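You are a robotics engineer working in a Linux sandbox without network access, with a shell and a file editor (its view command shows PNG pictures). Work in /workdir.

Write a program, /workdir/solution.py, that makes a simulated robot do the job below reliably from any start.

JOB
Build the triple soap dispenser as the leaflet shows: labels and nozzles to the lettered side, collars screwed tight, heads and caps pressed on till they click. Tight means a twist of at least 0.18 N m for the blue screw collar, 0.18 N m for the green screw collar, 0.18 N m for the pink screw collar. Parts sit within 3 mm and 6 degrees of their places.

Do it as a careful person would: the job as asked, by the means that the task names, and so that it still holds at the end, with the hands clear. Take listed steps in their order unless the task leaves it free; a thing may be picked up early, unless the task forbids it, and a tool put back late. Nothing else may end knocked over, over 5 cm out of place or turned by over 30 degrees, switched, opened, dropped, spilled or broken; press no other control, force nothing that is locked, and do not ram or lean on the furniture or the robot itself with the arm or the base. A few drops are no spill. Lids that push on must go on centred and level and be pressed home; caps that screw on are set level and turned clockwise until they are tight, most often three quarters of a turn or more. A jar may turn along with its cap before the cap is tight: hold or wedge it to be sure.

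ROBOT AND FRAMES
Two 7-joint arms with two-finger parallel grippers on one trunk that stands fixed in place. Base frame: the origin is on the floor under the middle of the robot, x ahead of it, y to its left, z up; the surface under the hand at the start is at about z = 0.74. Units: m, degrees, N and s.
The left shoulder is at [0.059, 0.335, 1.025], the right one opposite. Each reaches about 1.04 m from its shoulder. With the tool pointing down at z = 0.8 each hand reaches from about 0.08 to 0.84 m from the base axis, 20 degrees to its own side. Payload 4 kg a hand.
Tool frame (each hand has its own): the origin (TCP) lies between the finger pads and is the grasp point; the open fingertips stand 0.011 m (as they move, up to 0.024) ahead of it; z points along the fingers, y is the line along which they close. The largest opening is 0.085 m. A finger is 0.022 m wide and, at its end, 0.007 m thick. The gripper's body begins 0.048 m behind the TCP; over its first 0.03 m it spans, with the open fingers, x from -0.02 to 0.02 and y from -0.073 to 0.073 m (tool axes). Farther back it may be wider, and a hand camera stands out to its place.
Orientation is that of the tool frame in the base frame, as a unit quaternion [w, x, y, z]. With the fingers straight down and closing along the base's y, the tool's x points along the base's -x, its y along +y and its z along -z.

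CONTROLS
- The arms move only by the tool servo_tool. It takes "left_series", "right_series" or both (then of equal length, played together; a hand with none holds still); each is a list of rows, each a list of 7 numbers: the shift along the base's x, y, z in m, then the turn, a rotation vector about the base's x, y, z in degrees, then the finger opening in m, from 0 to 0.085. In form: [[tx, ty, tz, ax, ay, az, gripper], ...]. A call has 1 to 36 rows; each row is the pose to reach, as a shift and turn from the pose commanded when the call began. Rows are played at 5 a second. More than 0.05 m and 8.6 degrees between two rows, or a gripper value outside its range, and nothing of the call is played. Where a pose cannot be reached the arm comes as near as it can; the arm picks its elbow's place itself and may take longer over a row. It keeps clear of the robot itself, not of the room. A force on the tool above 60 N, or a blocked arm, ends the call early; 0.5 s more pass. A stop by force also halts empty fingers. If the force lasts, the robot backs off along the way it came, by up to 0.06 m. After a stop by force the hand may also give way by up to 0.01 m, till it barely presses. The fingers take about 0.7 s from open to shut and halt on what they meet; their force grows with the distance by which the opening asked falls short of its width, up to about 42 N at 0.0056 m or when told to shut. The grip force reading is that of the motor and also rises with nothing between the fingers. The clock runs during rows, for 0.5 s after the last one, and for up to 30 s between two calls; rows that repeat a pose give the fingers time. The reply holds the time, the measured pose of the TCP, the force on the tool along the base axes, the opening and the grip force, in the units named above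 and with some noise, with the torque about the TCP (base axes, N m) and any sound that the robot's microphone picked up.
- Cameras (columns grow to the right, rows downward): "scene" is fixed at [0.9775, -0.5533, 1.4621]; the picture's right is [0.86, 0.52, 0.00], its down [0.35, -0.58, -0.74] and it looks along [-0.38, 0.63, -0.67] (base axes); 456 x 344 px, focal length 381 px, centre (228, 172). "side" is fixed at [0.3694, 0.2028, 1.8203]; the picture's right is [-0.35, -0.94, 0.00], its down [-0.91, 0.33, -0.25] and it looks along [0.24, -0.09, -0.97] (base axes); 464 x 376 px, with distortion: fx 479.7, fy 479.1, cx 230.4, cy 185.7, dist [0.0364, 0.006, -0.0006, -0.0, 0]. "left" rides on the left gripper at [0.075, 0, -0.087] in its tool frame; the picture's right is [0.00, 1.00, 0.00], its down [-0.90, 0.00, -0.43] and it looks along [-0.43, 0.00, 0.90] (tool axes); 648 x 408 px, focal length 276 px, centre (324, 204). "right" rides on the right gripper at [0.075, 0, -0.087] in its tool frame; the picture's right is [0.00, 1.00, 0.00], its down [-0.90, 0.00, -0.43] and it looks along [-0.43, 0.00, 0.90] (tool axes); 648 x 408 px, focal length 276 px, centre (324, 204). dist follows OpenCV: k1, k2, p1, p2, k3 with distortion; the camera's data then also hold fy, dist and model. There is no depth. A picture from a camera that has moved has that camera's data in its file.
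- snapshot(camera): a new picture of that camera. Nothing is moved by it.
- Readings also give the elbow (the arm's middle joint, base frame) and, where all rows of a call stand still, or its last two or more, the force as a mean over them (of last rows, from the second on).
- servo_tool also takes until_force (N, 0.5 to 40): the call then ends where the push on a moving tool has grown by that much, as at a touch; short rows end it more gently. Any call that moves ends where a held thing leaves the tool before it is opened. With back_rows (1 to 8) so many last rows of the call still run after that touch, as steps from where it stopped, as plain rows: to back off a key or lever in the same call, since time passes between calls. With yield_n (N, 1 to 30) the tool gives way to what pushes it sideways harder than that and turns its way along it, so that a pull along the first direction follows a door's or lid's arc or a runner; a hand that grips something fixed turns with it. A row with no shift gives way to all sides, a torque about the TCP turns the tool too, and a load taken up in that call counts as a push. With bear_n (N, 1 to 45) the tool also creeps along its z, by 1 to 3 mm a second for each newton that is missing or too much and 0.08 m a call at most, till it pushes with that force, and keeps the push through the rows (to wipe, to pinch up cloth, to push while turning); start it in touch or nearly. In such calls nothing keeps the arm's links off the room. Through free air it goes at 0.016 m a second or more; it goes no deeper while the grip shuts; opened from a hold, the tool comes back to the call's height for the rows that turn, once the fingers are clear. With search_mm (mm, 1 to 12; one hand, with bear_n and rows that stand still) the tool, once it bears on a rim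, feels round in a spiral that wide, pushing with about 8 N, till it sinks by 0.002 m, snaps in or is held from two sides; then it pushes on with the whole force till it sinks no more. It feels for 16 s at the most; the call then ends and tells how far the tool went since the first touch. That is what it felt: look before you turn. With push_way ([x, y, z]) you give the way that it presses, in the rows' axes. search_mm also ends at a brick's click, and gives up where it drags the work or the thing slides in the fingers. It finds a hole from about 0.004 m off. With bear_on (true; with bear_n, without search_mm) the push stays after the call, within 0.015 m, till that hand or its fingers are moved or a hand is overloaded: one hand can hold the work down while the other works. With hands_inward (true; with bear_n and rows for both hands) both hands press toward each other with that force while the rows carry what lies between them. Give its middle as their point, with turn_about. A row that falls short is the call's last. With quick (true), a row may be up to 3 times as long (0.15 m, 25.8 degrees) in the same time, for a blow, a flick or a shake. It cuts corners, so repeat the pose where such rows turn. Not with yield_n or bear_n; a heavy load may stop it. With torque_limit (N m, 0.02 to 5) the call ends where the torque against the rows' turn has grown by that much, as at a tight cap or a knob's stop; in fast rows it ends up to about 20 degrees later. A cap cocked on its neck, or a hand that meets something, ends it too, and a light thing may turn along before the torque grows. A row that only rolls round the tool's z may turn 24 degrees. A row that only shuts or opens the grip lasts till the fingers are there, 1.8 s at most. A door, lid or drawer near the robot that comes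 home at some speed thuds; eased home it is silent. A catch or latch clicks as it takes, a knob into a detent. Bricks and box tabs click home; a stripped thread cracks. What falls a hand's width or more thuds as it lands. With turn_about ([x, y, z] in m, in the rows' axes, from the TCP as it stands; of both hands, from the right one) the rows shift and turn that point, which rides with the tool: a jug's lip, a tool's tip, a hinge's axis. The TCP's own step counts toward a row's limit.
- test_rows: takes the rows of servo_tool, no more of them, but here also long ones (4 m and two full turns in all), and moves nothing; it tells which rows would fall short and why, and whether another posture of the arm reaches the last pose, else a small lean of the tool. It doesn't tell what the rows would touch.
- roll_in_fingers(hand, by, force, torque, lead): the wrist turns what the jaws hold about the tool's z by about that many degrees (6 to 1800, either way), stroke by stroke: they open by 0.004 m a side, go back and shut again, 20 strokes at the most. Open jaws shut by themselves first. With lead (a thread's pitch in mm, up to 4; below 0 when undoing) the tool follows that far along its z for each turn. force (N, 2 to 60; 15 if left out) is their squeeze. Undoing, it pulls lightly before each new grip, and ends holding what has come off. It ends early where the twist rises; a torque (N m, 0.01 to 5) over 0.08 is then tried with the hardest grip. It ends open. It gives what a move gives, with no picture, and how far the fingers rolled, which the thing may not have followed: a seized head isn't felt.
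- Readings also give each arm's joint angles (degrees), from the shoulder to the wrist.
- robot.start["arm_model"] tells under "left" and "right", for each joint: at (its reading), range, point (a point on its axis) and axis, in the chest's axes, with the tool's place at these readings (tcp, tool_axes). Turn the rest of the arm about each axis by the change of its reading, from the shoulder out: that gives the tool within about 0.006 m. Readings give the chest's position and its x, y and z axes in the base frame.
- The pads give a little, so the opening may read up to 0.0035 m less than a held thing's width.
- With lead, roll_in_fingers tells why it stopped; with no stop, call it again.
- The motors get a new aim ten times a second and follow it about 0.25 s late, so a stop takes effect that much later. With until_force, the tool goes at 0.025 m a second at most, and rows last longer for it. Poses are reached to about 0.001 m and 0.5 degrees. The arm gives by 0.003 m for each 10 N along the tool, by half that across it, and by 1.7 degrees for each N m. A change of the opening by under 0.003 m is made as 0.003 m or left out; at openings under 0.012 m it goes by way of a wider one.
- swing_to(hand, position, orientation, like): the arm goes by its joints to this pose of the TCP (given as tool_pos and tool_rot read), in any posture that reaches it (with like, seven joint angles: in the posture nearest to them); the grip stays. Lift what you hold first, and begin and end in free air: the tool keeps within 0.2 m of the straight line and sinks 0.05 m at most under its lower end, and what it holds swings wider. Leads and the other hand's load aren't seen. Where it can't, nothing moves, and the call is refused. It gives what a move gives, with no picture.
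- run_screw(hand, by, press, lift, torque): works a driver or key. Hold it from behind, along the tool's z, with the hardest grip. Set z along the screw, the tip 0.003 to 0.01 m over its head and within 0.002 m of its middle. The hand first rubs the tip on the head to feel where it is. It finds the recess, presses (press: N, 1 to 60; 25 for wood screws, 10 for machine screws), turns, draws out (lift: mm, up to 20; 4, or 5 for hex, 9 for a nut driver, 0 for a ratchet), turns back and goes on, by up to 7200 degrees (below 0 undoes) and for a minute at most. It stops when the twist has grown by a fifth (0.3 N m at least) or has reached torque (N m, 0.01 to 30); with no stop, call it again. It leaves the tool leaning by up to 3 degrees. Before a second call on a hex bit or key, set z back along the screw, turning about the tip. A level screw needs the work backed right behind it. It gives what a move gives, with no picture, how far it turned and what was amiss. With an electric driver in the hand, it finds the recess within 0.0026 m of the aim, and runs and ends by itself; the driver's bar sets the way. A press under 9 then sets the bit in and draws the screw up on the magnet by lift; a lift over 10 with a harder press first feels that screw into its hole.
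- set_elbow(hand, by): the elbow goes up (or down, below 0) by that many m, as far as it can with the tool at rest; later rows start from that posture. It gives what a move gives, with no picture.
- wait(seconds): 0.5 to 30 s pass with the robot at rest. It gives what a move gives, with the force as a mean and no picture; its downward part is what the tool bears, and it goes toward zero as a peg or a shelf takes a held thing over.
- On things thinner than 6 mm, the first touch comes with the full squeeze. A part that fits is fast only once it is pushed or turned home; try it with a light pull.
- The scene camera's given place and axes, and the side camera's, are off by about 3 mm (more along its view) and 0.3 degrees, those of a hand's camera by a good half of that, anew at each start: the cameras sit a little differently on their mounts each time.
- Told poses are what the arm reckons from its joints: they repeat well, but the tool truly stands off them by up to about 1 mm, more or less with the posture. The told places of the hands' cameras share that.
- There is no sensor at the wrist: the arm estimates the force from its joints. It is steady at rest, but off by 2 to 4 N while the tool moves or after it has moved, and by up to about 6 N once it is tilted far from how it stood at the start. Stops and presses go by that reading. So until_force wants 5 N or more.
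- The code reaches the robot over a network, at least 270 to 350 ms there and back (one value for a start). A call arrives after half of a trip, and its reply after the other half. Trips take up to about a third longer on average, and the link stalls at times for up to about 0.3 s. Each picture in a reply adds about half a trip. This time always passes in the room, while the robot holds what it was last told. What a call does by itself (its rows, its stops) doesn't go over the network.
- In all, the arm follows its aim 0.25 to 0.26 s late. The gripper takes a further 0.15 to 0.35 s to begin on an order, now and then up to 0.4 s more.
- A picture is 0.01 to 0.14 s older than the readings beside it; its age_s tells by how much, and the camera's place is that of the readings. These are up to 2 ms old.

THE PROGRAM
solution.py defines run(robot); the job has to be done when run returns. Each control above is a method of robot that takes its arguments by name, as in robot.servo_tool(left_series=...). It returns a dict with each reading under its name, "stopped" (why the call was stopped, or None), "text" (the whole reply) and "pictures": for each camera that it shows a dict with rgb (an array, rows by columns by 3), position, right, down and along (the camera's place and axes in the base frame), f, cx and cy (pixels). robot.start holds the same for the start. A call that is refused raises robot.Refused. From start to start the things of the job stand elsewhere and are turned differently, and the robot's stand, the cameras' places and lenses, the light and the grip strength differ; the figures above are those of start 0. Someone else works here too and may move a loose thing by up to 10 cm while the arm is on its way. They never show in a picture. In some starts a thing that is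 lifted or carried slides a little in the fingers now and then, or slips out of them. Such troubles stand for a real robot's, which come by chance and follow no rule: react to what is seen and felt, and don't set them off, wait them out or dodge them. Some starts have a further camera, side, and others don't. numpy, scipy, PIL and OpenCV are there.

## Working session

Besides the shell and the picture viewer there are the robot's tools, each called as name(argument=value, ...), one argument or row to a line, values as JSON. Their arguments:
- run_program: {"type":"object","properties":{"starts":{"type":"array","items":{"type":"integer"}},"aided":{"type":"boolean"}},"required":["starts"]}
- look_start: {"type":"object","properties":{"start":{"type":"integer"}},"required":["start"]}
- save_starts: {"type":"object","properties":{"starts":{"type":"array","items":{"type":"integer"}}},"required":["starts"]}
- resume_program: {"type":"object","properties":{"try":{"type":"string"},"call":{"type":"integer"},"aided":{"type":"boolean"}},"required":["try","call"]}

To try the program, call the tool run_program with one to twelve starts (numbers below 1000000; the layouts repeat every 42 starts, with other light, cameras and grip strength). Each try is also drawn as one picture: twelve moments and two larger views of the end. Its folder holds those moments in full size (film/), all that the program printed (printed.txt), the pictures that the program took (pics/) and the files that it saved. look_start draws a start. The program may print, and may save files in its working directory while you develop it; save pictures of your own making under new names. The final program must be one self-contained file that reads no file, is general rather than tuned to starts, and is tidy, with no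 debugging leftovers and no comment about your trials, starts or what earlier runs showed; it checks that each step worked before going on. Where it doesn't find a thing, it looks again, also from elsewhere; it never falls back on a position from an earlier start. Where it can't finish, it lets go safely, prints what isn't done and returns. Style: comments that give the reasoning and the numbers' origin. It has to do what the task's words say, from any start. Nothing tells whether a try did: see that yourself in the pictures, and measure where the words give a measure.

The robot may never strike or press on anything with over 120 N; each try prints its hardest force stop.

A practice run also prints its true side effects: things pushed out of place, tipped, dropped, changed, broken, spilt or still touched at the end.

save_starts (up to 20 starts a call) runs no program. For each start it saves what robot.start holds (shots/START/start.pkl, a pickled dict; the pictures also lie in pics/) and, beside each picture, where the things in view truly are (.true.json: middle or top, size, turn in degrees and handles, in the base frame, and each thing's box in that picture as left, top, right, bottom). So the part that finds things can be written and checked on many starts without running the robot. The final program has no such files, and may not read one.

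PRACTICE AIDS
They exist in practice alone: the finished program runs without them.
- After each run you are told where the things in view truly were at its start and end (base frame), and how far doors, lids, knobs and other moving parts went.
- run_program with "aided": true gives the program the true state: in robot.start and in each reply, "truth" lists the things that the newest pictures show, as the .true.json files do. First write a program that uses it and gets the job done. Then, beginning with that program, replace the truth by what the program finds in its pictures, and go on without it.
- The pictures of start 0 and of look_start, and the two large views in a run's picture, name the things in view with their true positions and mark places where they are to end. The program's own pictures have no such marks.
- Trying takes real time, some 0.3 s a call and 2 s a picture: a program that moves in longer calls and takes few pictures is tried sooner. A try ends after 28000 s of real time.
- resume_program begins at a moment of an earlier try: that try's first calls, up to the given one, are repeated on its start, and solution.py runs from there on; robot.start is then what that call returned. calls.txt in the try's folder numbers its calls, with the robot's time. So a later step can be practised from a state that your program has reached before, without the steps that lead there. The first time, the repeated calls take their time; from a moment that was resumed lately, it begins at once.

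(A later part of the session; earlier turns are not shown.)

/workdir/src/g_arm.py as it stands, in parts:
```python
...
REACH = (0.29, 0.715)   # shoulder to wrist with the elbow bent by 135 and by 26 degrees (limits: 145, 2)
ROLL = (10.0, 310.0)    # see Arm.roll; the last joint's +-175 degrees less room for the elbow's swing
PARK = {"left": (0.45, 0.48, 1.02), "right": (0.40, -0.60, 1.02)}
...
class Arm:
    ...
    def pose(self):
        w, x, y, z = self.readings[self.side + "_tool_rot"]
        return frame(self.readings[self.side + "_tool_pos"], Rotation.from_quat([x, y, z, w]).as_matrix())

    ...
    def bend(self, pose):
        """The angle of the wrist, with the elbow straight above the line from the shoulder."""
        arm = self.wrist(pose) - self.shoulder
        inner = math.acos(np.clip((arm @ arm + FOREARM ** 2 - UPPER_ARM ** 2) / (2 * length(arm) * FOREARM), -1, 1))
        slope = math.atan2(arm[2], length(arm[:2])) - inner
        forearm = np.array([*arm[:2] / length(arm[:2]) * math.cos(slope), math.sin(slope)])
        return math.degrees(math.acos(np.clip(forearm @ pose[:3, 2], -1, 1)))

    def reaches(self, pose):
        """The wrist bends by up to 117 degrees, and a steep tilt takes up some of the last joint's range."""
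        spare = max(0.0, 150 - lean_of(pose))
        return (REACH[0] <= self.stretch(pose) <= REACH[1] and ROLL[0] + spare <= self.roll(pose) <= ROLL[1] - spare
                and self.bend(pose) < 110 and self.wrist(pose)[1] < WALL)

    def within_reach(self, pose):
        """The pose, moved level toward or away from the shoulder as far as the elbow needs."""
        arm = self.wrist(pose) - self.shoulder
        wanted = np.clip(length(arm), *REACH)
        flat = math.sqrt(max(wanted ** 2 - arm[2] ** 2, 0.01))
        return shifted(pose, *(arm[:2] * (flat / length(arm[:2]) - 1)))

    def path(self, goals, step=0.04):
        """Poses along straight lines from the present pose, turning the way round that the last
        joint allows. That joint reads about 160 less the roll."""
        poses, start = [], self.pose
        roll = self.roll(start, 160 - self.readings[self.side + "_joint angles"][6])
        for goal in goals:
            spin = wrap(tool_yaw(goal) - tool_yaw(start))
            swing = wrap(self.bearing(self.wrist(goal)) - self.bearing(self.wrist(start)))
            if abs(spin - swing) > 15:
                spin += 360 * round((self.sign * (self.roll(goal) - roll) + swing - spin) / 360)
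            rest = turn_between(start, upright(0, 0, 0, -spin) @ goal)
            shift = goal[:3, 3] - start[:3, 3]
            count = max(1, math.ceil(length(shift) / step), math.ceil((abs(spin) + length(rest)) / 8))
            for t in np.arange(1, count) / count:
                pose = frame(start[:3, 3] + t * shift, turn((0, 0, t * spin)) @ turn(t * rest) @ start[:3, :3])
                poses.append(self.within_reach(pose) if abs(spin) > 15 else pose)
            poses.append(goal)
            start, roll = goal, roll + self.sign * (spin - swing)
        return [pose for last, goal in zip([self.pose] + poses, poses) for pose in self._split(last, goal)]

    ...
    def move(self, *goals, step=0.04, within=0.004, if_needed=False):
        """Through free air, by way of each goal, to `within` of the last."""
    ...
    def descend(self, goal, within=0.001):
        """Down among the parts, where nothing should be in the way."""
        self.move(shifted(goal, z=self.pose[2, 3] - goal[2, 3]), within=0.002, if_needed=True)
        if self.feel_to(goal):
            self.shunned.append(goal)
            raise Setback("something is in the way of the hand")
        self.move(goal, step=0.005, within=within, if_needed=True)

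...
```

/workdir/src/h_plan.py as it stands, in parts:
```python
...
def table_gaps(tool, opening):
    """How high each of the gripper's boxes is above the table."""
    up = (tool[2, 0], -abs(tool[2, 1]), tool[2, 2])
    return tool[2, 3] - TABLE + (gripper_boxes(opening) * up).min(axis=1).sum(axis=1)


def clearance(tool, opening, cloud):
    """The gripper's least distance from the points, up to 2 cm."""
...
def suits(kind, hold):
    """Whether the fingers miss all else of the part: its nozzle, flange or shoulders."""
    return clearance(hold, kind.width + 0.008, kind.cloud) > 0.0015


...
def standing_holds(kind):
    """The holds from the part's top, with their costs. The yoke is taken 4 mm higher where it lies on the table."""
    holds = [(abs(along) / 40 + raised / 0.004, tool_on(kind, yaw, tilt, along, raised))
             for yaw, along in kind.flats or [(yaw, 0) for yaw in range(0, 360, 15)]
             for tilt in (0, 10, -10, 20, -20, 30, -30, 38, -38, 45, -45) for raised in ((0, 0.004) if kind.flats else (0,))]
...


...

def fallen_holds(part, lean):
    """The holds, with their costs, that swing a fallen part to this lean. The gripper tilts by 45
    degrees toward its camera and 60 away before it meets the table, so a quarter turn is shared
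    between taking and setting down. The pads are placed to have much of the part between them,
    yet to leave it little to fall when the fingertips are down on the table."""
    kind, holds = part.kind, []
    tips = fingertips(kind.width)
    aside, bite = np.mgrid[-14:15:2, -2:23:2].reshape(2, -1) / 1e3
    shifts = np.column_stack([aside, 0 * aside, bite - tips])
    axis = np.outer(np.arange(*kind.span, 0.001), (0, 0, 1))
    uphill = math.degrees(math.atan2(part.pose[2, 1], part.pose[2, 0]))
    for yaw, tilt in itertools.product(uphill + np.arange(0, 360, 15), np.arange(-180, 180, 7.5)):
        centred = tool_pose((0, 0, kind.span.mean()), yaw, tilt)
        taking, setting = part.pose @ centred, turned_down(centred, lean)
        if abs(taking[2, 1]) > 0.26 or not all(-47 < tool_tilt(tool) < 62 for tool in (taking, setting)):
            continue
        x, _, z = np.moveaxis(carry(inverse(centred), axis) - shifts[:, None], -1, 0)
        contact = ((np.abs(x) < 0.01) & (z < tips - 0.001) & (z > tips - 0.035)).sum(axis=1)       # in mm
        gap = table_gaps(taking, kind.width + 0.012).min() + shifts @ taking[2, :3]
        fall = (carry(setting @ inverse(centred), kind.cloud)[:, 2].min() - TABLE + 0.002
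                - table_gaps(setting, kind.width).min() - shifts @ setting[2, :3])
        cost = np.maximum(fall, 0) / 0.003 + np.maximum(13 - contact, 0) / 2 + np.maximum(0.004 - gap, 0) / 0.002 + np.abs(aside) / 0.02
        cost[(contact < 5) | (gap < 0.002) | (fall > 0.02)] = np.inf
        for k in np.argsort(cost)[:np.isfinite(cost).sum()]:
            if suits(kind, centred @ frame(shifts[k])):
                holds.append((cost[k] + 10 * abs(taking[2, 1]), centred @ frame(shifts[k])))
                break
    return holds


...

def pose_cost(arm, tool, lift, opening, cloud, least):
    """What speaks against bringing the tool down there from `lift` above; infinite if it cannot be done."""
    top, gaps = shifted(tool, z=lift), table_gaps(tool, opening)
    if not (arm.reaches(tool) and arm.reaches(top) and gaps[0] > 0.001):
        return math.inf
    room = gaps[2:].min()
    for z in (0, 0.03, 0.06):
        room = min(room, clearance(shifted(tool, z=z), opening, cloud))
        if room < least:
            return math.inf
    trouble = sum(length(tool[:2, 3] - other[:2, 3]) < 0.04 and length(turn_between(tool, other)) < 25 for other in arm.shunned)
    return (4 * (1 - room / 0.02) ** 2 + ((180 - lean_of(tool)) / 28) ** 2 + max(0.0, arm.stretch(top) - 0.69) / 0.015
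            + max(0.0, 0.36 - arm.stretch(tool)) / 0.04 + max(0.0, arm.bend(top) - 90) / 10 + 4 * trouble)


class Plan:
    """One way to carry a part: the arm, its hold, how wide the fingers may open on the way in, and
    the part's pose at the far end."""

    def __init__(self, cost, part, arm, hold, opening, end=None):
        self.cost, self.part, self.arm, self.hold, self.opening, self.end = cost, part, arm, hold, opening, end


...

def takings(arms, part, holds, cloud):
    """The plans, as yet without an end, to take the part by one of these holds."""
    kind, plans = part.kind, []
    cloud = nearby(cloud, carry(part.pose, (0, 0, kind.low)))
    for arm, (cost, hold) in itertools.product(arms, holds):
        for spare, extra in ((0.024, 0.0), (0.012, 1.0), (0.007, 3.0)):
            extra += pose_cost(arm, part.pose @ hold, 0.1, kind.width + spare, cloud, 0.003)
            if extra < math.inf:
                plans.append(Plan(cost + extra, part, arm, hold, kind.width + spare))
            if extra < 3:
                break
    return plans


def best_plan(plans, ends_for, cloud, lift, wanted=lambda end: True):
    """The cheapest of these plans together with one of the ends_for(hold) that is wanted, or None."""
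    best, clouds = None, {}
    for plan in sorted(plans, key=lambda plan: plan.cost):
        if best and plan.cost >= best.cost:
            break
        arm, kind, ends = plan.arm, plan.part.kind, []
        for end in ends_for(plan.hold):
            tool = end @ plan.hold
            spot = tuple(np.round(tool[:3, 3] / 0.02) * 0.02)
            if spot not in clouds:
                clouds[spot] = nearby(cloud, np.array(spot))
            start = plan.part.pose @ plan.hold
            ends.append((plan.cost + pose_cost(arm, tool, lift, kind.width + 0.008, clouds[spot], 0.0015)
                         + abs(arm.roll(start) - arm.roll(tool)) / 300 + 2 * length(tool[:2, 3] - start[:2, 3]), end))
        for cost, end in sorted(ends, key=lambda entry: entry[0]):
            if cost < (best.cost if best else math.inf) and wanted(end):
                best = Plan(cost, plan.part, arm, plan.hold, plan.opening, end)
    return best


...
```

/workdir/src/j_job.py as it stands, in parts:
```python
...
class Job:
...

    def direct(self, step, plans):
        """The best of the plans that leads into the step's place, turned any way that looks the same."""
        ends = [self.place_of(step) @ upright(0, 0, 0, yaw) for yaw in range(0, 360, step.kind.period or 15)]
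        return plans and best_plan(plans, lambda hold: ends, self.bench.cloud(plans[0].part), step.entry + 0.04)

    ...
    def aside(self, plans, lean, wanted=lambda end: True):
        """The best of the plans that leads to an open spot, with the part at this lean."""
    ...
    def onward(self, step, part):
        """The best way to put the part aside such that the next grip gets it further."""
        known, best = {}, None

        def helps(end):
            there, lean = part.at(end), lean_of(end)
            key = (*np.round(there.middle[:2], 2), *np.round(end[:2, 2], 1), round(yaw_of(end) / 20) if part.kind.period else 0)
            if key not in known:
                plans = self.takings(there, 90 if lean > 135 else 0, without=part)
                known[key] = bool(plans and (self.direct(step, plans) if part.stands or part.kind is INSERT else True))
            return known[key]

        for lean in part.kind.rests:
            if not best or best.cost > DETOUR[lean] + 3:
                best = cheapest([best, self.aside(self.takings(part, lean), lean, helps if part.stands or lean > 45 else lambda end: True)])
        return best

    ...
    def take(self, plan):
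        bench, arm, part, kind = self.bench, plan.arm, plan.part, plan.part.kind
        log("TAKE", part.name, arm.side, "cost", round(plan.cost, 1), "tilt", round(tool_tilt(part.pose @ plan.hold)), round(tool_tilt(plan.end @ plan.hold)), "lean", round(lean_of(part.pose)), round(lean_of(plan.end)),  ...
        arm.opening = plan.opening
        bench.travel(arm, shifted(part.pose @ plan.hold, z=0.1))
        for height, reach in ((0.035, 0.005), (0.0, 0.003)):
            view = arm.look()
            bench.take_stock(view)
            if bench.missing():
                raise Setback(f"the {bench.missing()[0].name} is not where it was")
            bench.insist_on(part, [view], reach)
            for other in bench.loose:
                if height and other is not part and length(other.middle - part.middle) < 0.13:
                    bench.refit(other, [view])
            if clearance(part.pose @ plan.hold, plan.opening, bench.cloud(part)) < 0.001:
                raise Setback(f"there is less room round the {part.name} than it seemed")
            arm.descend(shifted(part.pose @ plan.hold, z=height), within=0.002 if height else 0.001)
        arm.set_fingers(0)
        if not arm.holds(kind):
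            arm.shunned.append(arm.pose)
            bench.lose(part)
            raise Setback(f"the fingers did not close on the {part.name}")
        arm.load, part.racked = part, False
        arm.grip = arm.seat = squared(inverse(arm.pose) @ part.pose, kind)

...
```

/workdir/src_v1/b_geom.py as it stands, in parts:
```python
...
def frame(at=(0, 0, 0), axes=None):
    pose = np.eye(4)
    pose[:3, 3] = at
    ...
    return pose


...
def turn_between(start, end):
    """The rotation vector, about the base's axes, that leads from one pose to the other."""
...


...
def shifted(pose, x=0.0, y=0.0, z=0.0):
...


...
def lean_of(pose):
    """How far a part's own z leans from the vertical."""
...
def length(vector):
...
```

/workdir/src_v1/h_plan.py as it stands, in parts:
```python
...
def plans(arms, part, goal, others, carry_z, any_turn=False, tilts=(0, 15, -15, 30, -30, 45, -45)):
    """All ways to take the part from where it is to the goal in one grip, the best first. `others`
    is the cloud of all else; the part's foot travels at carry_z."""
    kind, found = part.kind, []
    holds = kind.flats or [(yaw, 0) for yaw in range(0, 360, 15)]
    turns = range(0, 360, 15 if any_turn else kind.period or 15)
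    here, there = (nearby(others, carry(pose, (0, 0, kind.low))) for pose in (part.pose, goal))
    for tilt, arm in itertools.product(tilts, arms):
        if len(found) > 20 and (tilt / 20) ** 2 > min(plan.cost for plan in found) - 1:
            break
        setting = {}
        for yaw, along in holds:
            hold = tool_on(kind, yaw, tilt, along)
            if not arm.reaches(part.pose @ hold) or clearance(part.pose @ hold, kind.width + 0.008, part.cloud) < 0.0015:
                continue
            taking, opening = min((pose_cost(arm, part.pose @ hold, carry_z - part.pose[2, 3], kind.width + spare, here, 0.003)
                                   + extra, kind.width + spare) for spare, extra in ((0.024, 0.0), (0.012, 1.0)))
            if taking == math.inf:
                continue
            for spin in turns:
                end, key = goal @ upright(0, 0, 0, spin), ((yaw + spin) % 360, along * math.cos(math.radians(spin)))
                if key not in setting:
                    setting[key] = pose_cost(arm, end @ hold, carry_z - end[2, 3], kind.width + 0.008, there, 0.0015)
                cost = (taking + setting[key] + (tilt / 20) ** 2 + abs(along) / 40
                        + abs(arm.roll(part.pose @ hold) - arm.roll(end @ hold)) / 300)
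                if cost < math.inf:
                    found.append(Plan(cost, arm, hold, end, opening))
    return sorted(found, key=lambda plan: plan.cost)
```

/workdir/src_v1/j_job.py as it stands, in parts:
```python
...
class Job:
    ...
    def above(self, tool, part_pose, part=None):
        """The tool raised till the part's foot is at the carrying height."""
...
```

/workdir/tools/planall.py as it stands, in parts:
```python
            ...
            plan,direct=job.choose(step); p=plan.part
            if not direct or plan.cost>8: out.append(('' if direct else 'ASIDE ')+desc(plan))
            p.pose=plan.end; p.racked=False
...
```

```bash
cd /workdir && python3 - <<'E'
p='src/g_arm.py'; s=open(p).read()
s=s.replace('''ROLL = (''','''FULL_REACH = 0.73       # with 12 degrees, only to get hold of a part
ROLL = (''')
s=s.replace('def reaches(self, pose):','def reaches(self, pose, limit=REACH[1]):').replace('<= self.stretch(pose) <= REACH[1] and ROLL','<= self.stretch(pose) <= limit and ROLL')
s=s.replace('def within_reach(self, pose):','def within_reach(self, pose, limit=REACH[1]):').replace('np.clip(length(arm), *REACH)','np.clip(length(arm), REACH[0], limit)')
s=s.replace('''    def path(self''','''    def above(self, pose, height):
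        """This much higher, and drawn in if the arm would otherwise be stretched more than it is there."""
        return self.within_reach(shifted(pose, z=height), max(REACH[1], self.stretch(pose)))

    def path(self''')
s=s.replace('self.move(shifted(goal, z=self.pose[2, 3] - goal[2, 3]), within=0.002, if_needed=True)','self.move(self.above(goal, self.pose[2, 3] - goal[2, 3]), within=0.002, if_needed=True)')
open(p,'w').write(s)
p='src/h_plan.py'; s=open(p).read()
a=s.index('def pose_cost'); b=s.index('class Plan')
s=s[:a]+'''def pose_cost(arm, tool, opening, cloud, least):
    """What speaks against bringing the tool down there; infinite if it cannot be done."""
    gaps = table_gaps(tool, opening)
    if gaps[0] < 0.001 or not arm.reaches(tool, FULL_REACH):
        return math.inf
    room = gaps[2:].min()
    for height in (0, 0.03, 0.06):
        room = min(room, clearance(arm.above(tool, height), opening, cloud))
        if room < least:
            return math.inf
    stretch, top = arm.stretch(tool), shifted(tool, z=0.1)
    trouble = sum(length(tool[:2, 3] - other[:2, 3]) < 0.04 and length(turn_between(tool, other)) < 25 for other in arm.shunned)
    return (4 * (1 - room / 0.02) ** 2 + ((180 - lean_of(tool)) / 28) ** 2 + (max(0.0, arm.stretch(top) - 0.68) / 0.024) ** 2
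            + max(0.0, 0.36 - stretch) / 0.04 + max(0.0, arm.bend(top) - 90) / 10 + 4 * trouble)


'''+s[b:]
s=s.replace('part.pose @ hold, 0.1, kind.width','part.pose @ hold, kind.width')
s=s.replace('''            tool = end @ plan.hold
''','''            tool = end @ plan.hold
            if not (arm.reaches(tool) and arm.reaches(shifted(tool, z=lift))):
                continue
''').replace('pose_cost(arm, tool, lift, kind.width','pose_cost(arm, tool, kind.width')
s=s.replace('''that is wanted, or None."""''','''that is wanted, or None.
    The tool must be able to come straight down there from `lift` above."""''')
s=s.replace('def fallen_holds(part, lean):','def fallen_holds(part, lean, cramped=False):')
s=s.replace('''when the fingertips are down on the table."""''','''when the fingertips are down on the table. Where it is `cramped`,
    holds with the pads off to either side, or with less of the part between them, are offered too."""''')
a=s.index('        for k in np.argsort(cost)'); b=s.index('    return holds\n',a)
s=s[:a]+'''        groups = (np.digitize(aside, (-0.005, 0.005)) + 3 * (contact < 10)) * cramped
        for group in np.unique(groups):
            fitting = (k for k in np.argsort(cost) if groups[k] == group and cost[k] < np.inf and suits(kind, centred @ frame(shifts[k])))
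            holds += [(cost[k] + 10 * abs(taking[2, 1]), centred @ frame(shifts[k])) for k in itertools.islice(fitting, 1)]
'''+s[b:]
open(p,'w').write(s)
p='src/j_job.py'; s=open(p).read()
a=s.index('    def takings('); b=s.index('    def direct(')
s=s[:a]+'''    def takings(self, part, lean=0, cloud=None, thorough=False):
        """The ways to take a part so that it can be brought to this lean. Odd holds are tried only if
        the usual ones are poor."""
        arms, cloud = self.bench.arms, self.bench.cloud(part) if cloud is None else cloud
        usual = standing_holds(part.kind) if (part.stands and not lean) or part.kind.flats else fallen_holds(part, lean)
        plans = takings(arms, part, usual, cloud)
        if thorough and not part.kind.flats and all(plan.cost > 9 for plan in plans):
            plans += takings(arms, part, fallen_holds(part, lean, cramped=True), cloud)
        return plans

'''+s[b:]
s=s.replace('else 0, without=part)','else 0, self.bench.cloud(part))').replace('self.aside(self.takings(part, lean), lean, helps','self.aside(self.takings(part, lean, thorough=True), lean, helps')
s=s.replace('arm.descend(shifted(part.pose @ plan.hold, z=height),','arm.descend(arm.above(part.pose @ plan.hold, height),')
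open(p,'w').write(s)
E
export OMP_NUM_THREADS=1 OPENBLAS_NUM_THREADS=1; sed -i 's/plan.cost>8/plan.cost>6/' tools/planall.py; time (python3 tools/planall.py 4 7 14 >/tmp/o1 2>&1 & python3 tools/planall.py 17 23 30 > /tmp/o2 2>&1; wait); cat /tmp/o1 /tmp/o2
```

```text
4 17s ASIDE pink bottle l c1 t-20>-20 l0>0; pink bottle l c13 t10>10 l0>0
7 29s ASIDE green head r c14 t-38>-37 l0>0
14 14s yoke l c7 t-20>-20 l0>0; insert l c7 t30>30 l0>0; insert l c8 t-30>-30 l0>0; insert l c9 t-38>-38 l0>0; ASIDE blue collar r c9 t-10>-10 l0>0; ASIDE blue head r c7 t-15>-15 l0>0
17 14s pink head r c7 t-10>-10 l0>0
23 53s ASIDE green collar r c6 t7>7 l0>0
30 13s green collar l c8 t-45>-45 l0>0
real	1m21.151s
user	2m16.173s
sys	0m4.063s
```

```bash
cd /workdir && ls -la && wc -l src/*.py dev/*.py tools/*
```

```text
total 263288
drwxr-xr-x 13 agent agent      4096 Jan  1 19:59 .
drwxr-xr-x 22 root  root       4096 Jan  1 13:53 ..
drwxr-xr-x  2 agent agent      4096 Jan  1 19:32 __pycache__
-rw-r--r--  1 agent agent  44551201 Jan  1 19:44 cases.pkl
drwxr-xr-x  2 agent agent      4096 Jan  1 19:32 dev
drwxr-xr-x  2 agent agent      4096 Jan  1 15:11 geo
-rw-r--r--  1 agent agent 224904044 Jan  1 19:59 held.pkl
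drwxr-xr-x  2 agent agent      4096 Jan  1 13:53 pics
drwxr-xr-x 54 agent agent      4096 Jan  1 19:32 runs
drwxr-xr-x 44 agent agent      4096 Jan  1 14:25 shots
-rw-r--r--  1 agent agent     84922 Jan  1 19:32 solution.py
drwxr-xr-x  2 agent agent      4096 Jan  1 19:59 src
drwxr-xr-x  2 agent agent      4096 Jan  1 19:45 src_v1
drwxr-xr-x  3 agent agent      4096 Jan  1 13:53 start0
drwxr-xr-x  2 agent agent      4096 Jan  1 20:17 tools
drwxr-xr-x  2 agent agent      4096 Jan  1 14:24 view
    11 src/a_head.py
    56 src/b_geom.py
   137 src/c_shape.py
   117 src/d_parts.py
   220 src/e_vision.py
   123 src/f_fallen.py
   165 src/f_find.py
   239 src/g_arm.py
   183 src/h_plan.py
   289 src/i_bench.py
   377 src/j_job.py
    47 dev/droptest.py
    14 dev/phys1.py
    19 dev/phys2.py
    46 dev/phys_lib.py
    23 dev/settle.py
    19 dev/survey.py
    49 dev/trace.py
    28 dev/truthworld.py
     9 tools/build.sh
    22 tools/cal1.py
    19 tools/cal2.py
    84 tools/calib_shapes.py
    16 tools/cases.py
    70 tools/explib.py
    18 tools/grip_ortho.py
    44 tools/lib.py
    11 tools/mont.py
    25 tools/odd.py
    35 tools/planall.py
    19 tools/t_cal.py
    18 tools/t_fallen.py
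    19 tools/t_find.py
    11 tools/t_hand.py
     9 tools/truth.py
  2591 total
```

```bash
cd /workdir && cat src/a_*.py src/b_*.py src/c_*.py
```

```text
"""Builds the triple soap dispenser in the leaflet's order."""
import copy
import functools
import itertools
import math

import cv2
import numpy as np
from scipy.ndimage import gaussian_filter1d
from scipy.spatial import KDTree
from scipy.spatial.transform import Rotation
# ------------------------------------------------------------------------------------------------
# Poses are 4x4 matrices, lengths are metres and angles degrees, as in the robot's controls.
# ------------------------------------------------------------------------------------------------

def frame(at=(0, 0, 0), axes=None):
    pose = np.eye(4)
    pose[:3, 3] = at
    if axes is not None:
        pose[:3, :3] = axes
    return pose


def turn(vector):
    return Rotation.from_rotvec(vector, degrees=True).as_matrix()


def turn_between(start, end):
    """The rotation vector, about the base's axes, that leads from one pose to the other."""
    return Rotation.from_matrix(end[:3, :3] @ start[:3, :3].T).as_rotvec(degrees=True)


def upright(x, y, z, yaw=0.0):
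    return frame((x, y, z), turn((0, 0, yaw)))


def inverse(pose):
    return np.linalg.inv(pose)


def carry(pose, points):
    return np.asarray(points) @ pose[:3, :3].T + pose[:3, 3]


def shifted(pose, x=0.0, y=0.0, z=0.0):
    return frame((x, y, z)) @ pose


def yaw_of(pose):
    return math.degrees(math.atan2(pose[1, 0] - pose[0, 1], pose[0, 0] + pose[1, 1]))


def lean_of(pose):
    """How far a part's own z leans from the vertical."""
    return math.degrees(math.acos(np.clip(pose[2, 2], -1, 1)))


def wrap(angle, period=360.0):
    return (angle + period / 2) % period - period / 2


def length(vector):
    return float(np.linalg.norm(vector))


def heading(angle):
    return np.array([math.cos(math.radians(angle)), math.sin(math.radians(angle)), 0.0])
# ------------------------------------------------------------------------------------------------
# Shapes: every part is a few upright prisms. The same model serves for seeing and for clearance.
# ------------------------------------------------------------------------------------------------

class Prism:
    """A rectangle of half sides a, b at (x, y), widened all round by r, from z0 up to z1; with no
    rectangle it is a cylinder. Sizes are given in mm. `edges` names the edges that show well
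    enough to fit on: t(op), b(ottom), s(ides), in capitals if only where they form the outline
    or, of a hole, only from beneath."""

    def __init__(self, r, z0, z1, a=0.0, b=0.0, x=0.0, y=0.0, edges="TBS", n=28):
        self.r, self.z0, self.z1 = r / 1e3, z0 / 1e3, z1 / 1e3
        self.half, self.mid = np.array([a, b]) / 1e3, np.array([x, y]) / 1e3
        self.edges, self.side_count = edges, max(2, n // 4)
        self.ring, self.out = self.ring_of(n)
        round_corner = [self.r * heading(angle)[:2] for angle in range(15, 360, 30)]
        self.corners = np.array([[*(self.mid + np.sign(p) * self.half + p), z] for p in round_corner for z in (self.z0, self.z1)])

    def ring_of(self, n):
        """About n points round the cross-section, with their outward normals."""
        points, normals = [], []
        if not self.half.any():
            normals = [heading(360 * k / n)[:2] for k in range(n)]
            points = [self.r * normal for normal in normals]
        else:
            for side in range(4):
                normal, along = heading(90 * side)[:2], heading(90 * side + 90)[:2]
                reach, span = self.half[side % 2], self.half[1 - side % 2]
                count = max(1, round(n * span / self.half.sum() / 2))
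                for k in range(count):
                    points.append(normal * (reach + self.r) + along * span * ((2 * k + 1) / count - 1) * 0.94)
                    normals.append(normal)
        return np.array(points) + self.mid, np.array(normals)

    def flat_distance(self, xy):
        """Signed distance from the cross-section."""
        d = np.abs(xy - self.mid) - self.half
        return np.linalg.norm(np.maximum(d, 0), axis=-1) + np.minimum(d.max(axis=-1), 0) - self.r

    def distance(self, points):
        flat = self.flat_distance(points[..., :2])
        up = np.maximum(self.z0 - points[..., 2], points[..., 2] - self.z1)
        return np.hypot(np.maximum(flat, 0), np.maximum(up, 0)) + np.minimum(np.maximum(flat, up), 0)

    def side_lines(self, eye):
        """The two upright lines where the wall turns away from the eye: foot points and normals."""
        to_eye = eye[:2] - self.mid
        lines = []
        for sign in (1, -1):
            corner = np.zeros(2)
            for _ in range(3):
                way = to_eye - corner
                spread = math.acos(min(1.0, self.r / max(length(way), 1e-6)))
                normal = heading(math.degrees(math.atan2(way[1], way[0]) + sign * spread))[:2]
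                corner = np.sign(normal) * self.half
            lines.append((self.mid + corner + self.r * normal, normal))
        return lines


class Shape:
    """Solids less holes. `look` tells how its outline stands out: by 'hue', as 'dark', or 'any' way."""

    def __init__(self, solids, holes=(), look="any"):
        self.solids, self.holes, self.look = solids, holes, look
        self.height = max(s.z1 for s in solids)
        self.radius = max(length(np.abs(s.mid) + s.half) + s.r for s in solids)

    def distance(self, points):
        return np.min([s.distance(points) for s in self.solids], axis=0)

    def surface(self, spacing=0.005):
        """Points all over the tops and walls, to keep the gripper away from."""
        points = []
        for s in self.solids:
            rim = s.ring_of(math.ceil((8 * s.half.sum() + 2 * math.pi * s.r) / spacing) + 4)[0]
            for z in np.linspace(s.z0, s.z1, math.ceil((s.z1 - s.z0) / spacing) + 1):
                points.append(np.column_stack([rim, np.full(len(rim), z)]))
            x, y = (np.arange(-size, size, spacing) + spacing / 2 for size in s.half + s.r)
            top = np.stack(np.meshgrid(x + s.mid[0], y + s.mid[1], s.z1), axis=-1).reshape(-1, 3)
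            points.append(top[s.flat_distance(top[:, :2]) < 0])
        points = np.concatenate(points)
        for h in self.holes:
            points = points[h.distance(points) > 0]
        return points

    def blocks(self, points, eye, beyond=0.0):
        """Whether the shape lies between each point and the eye, or up to `beyond` times as far
        behind the point. All in the shape's frame."""
        way = eye - points
        rise = np.where(np.abs(way[:, 2]) < 1e-9, 1e-9, way[:, 2])
        flat = np.maximum((way[:, :2] ** 2).sum(axis=1), 1e-12)
        skin = 0.0002
        hit = np.zeros(len(points), bool)
        for s in self.solids:
            ends = (np.array([[s.z0 + skin], [s.z1 - skin]]) - points[:, 2]) / rise
            nearest = ((s.mid - points[:, :2]) * way[:, :2]).sum(axis=1) / flat
            reach = (length(s.half) + s.r) / np.sqrt(flat)
            first = np.maximum(np.maximum(ends.min(axis=0), nearest - reach), -beyond)
            last = np.minimum(np.minimum(ends.max(axis=0), nearest + reach), 1.0)
            test = np.flatnonzero((last > first) & ~hit)
            if len(test):
                t = first[test] + np.linspace(0, 1, 11)[:, None] * (last - first)[test]
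                along = points[test] + t[..., None] * way[test]
                inside = s.flat_distance(along[..., :2]) < -skin
                for h in self.holes:
                    if h.z0 < s.z1 and h.z1 > s.z0:
                        inside &= h.distance(along) > skin
                hit[test] = inside.any(axis=0)
        return hit

    def edges(self, eye):
        """Edge points as seen from the eye: place, direction across the edge (out of the solid or
        hole), whether it is a hole's, and whether it is in sight. All in the shape's frame."""
        rows = []
        for s in (*self.solids, *self.holes):
            hole = s in self.holes
            for letter in s.edges:
                if letter in "sS":
                    count = s.side_count
                    heights = s.z0 + (s.z1 - s.z0) * (np.arange(count) + 0.5) / count
                    for foot, normal in s.side_lines(eye):
                        rows.append(np.column_stack([np.tile(foot, (count, 1)), heights, np.tile(
                            [*normal, 0, 0, 0, 1, hole, letter == "S"], (count, 1))]))
                elif not (hole and letter == "B" and eye[2] > s.z0):
                    z, up = (s.z1, 1.0) if letter in "tT" else (s.z0, -1.0)
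                    one = np.ones(len(s.ring))
                    rows.append(np.column_stack([s.ring, z * one, s.out, (0 if hole else up) * one, -s.out[:, 1],
                                                 s.out[:, 0], 0 * one, hole * one, (letter.isupper() and not hole) * one]))
        rows = np.concatenate(rows)
        points, outward, tangent = rows[:, :3], rows[:, 3:6], rows[:, 6:9]
        hole, outline_only = rows[:, 9] > 0, rows[:, 10] > 0
        across = np.cross(tangent, eye - points)
        across /= np.maximum(np.linalg.norm(across, axis=1, keepdims=True), 1e-9)
        across *= np.where((across * outward).sum(axis=1) < 0, -1.0, 1.0)[:, None]
        outline = ~self.blocks(points + 0.0008 * across, eye, beyond=2.0) & ~hole
        seen = ~self.blocks(points, eye) & (outline | ~outline_only)
        return points, across, hole, outline, seen
```

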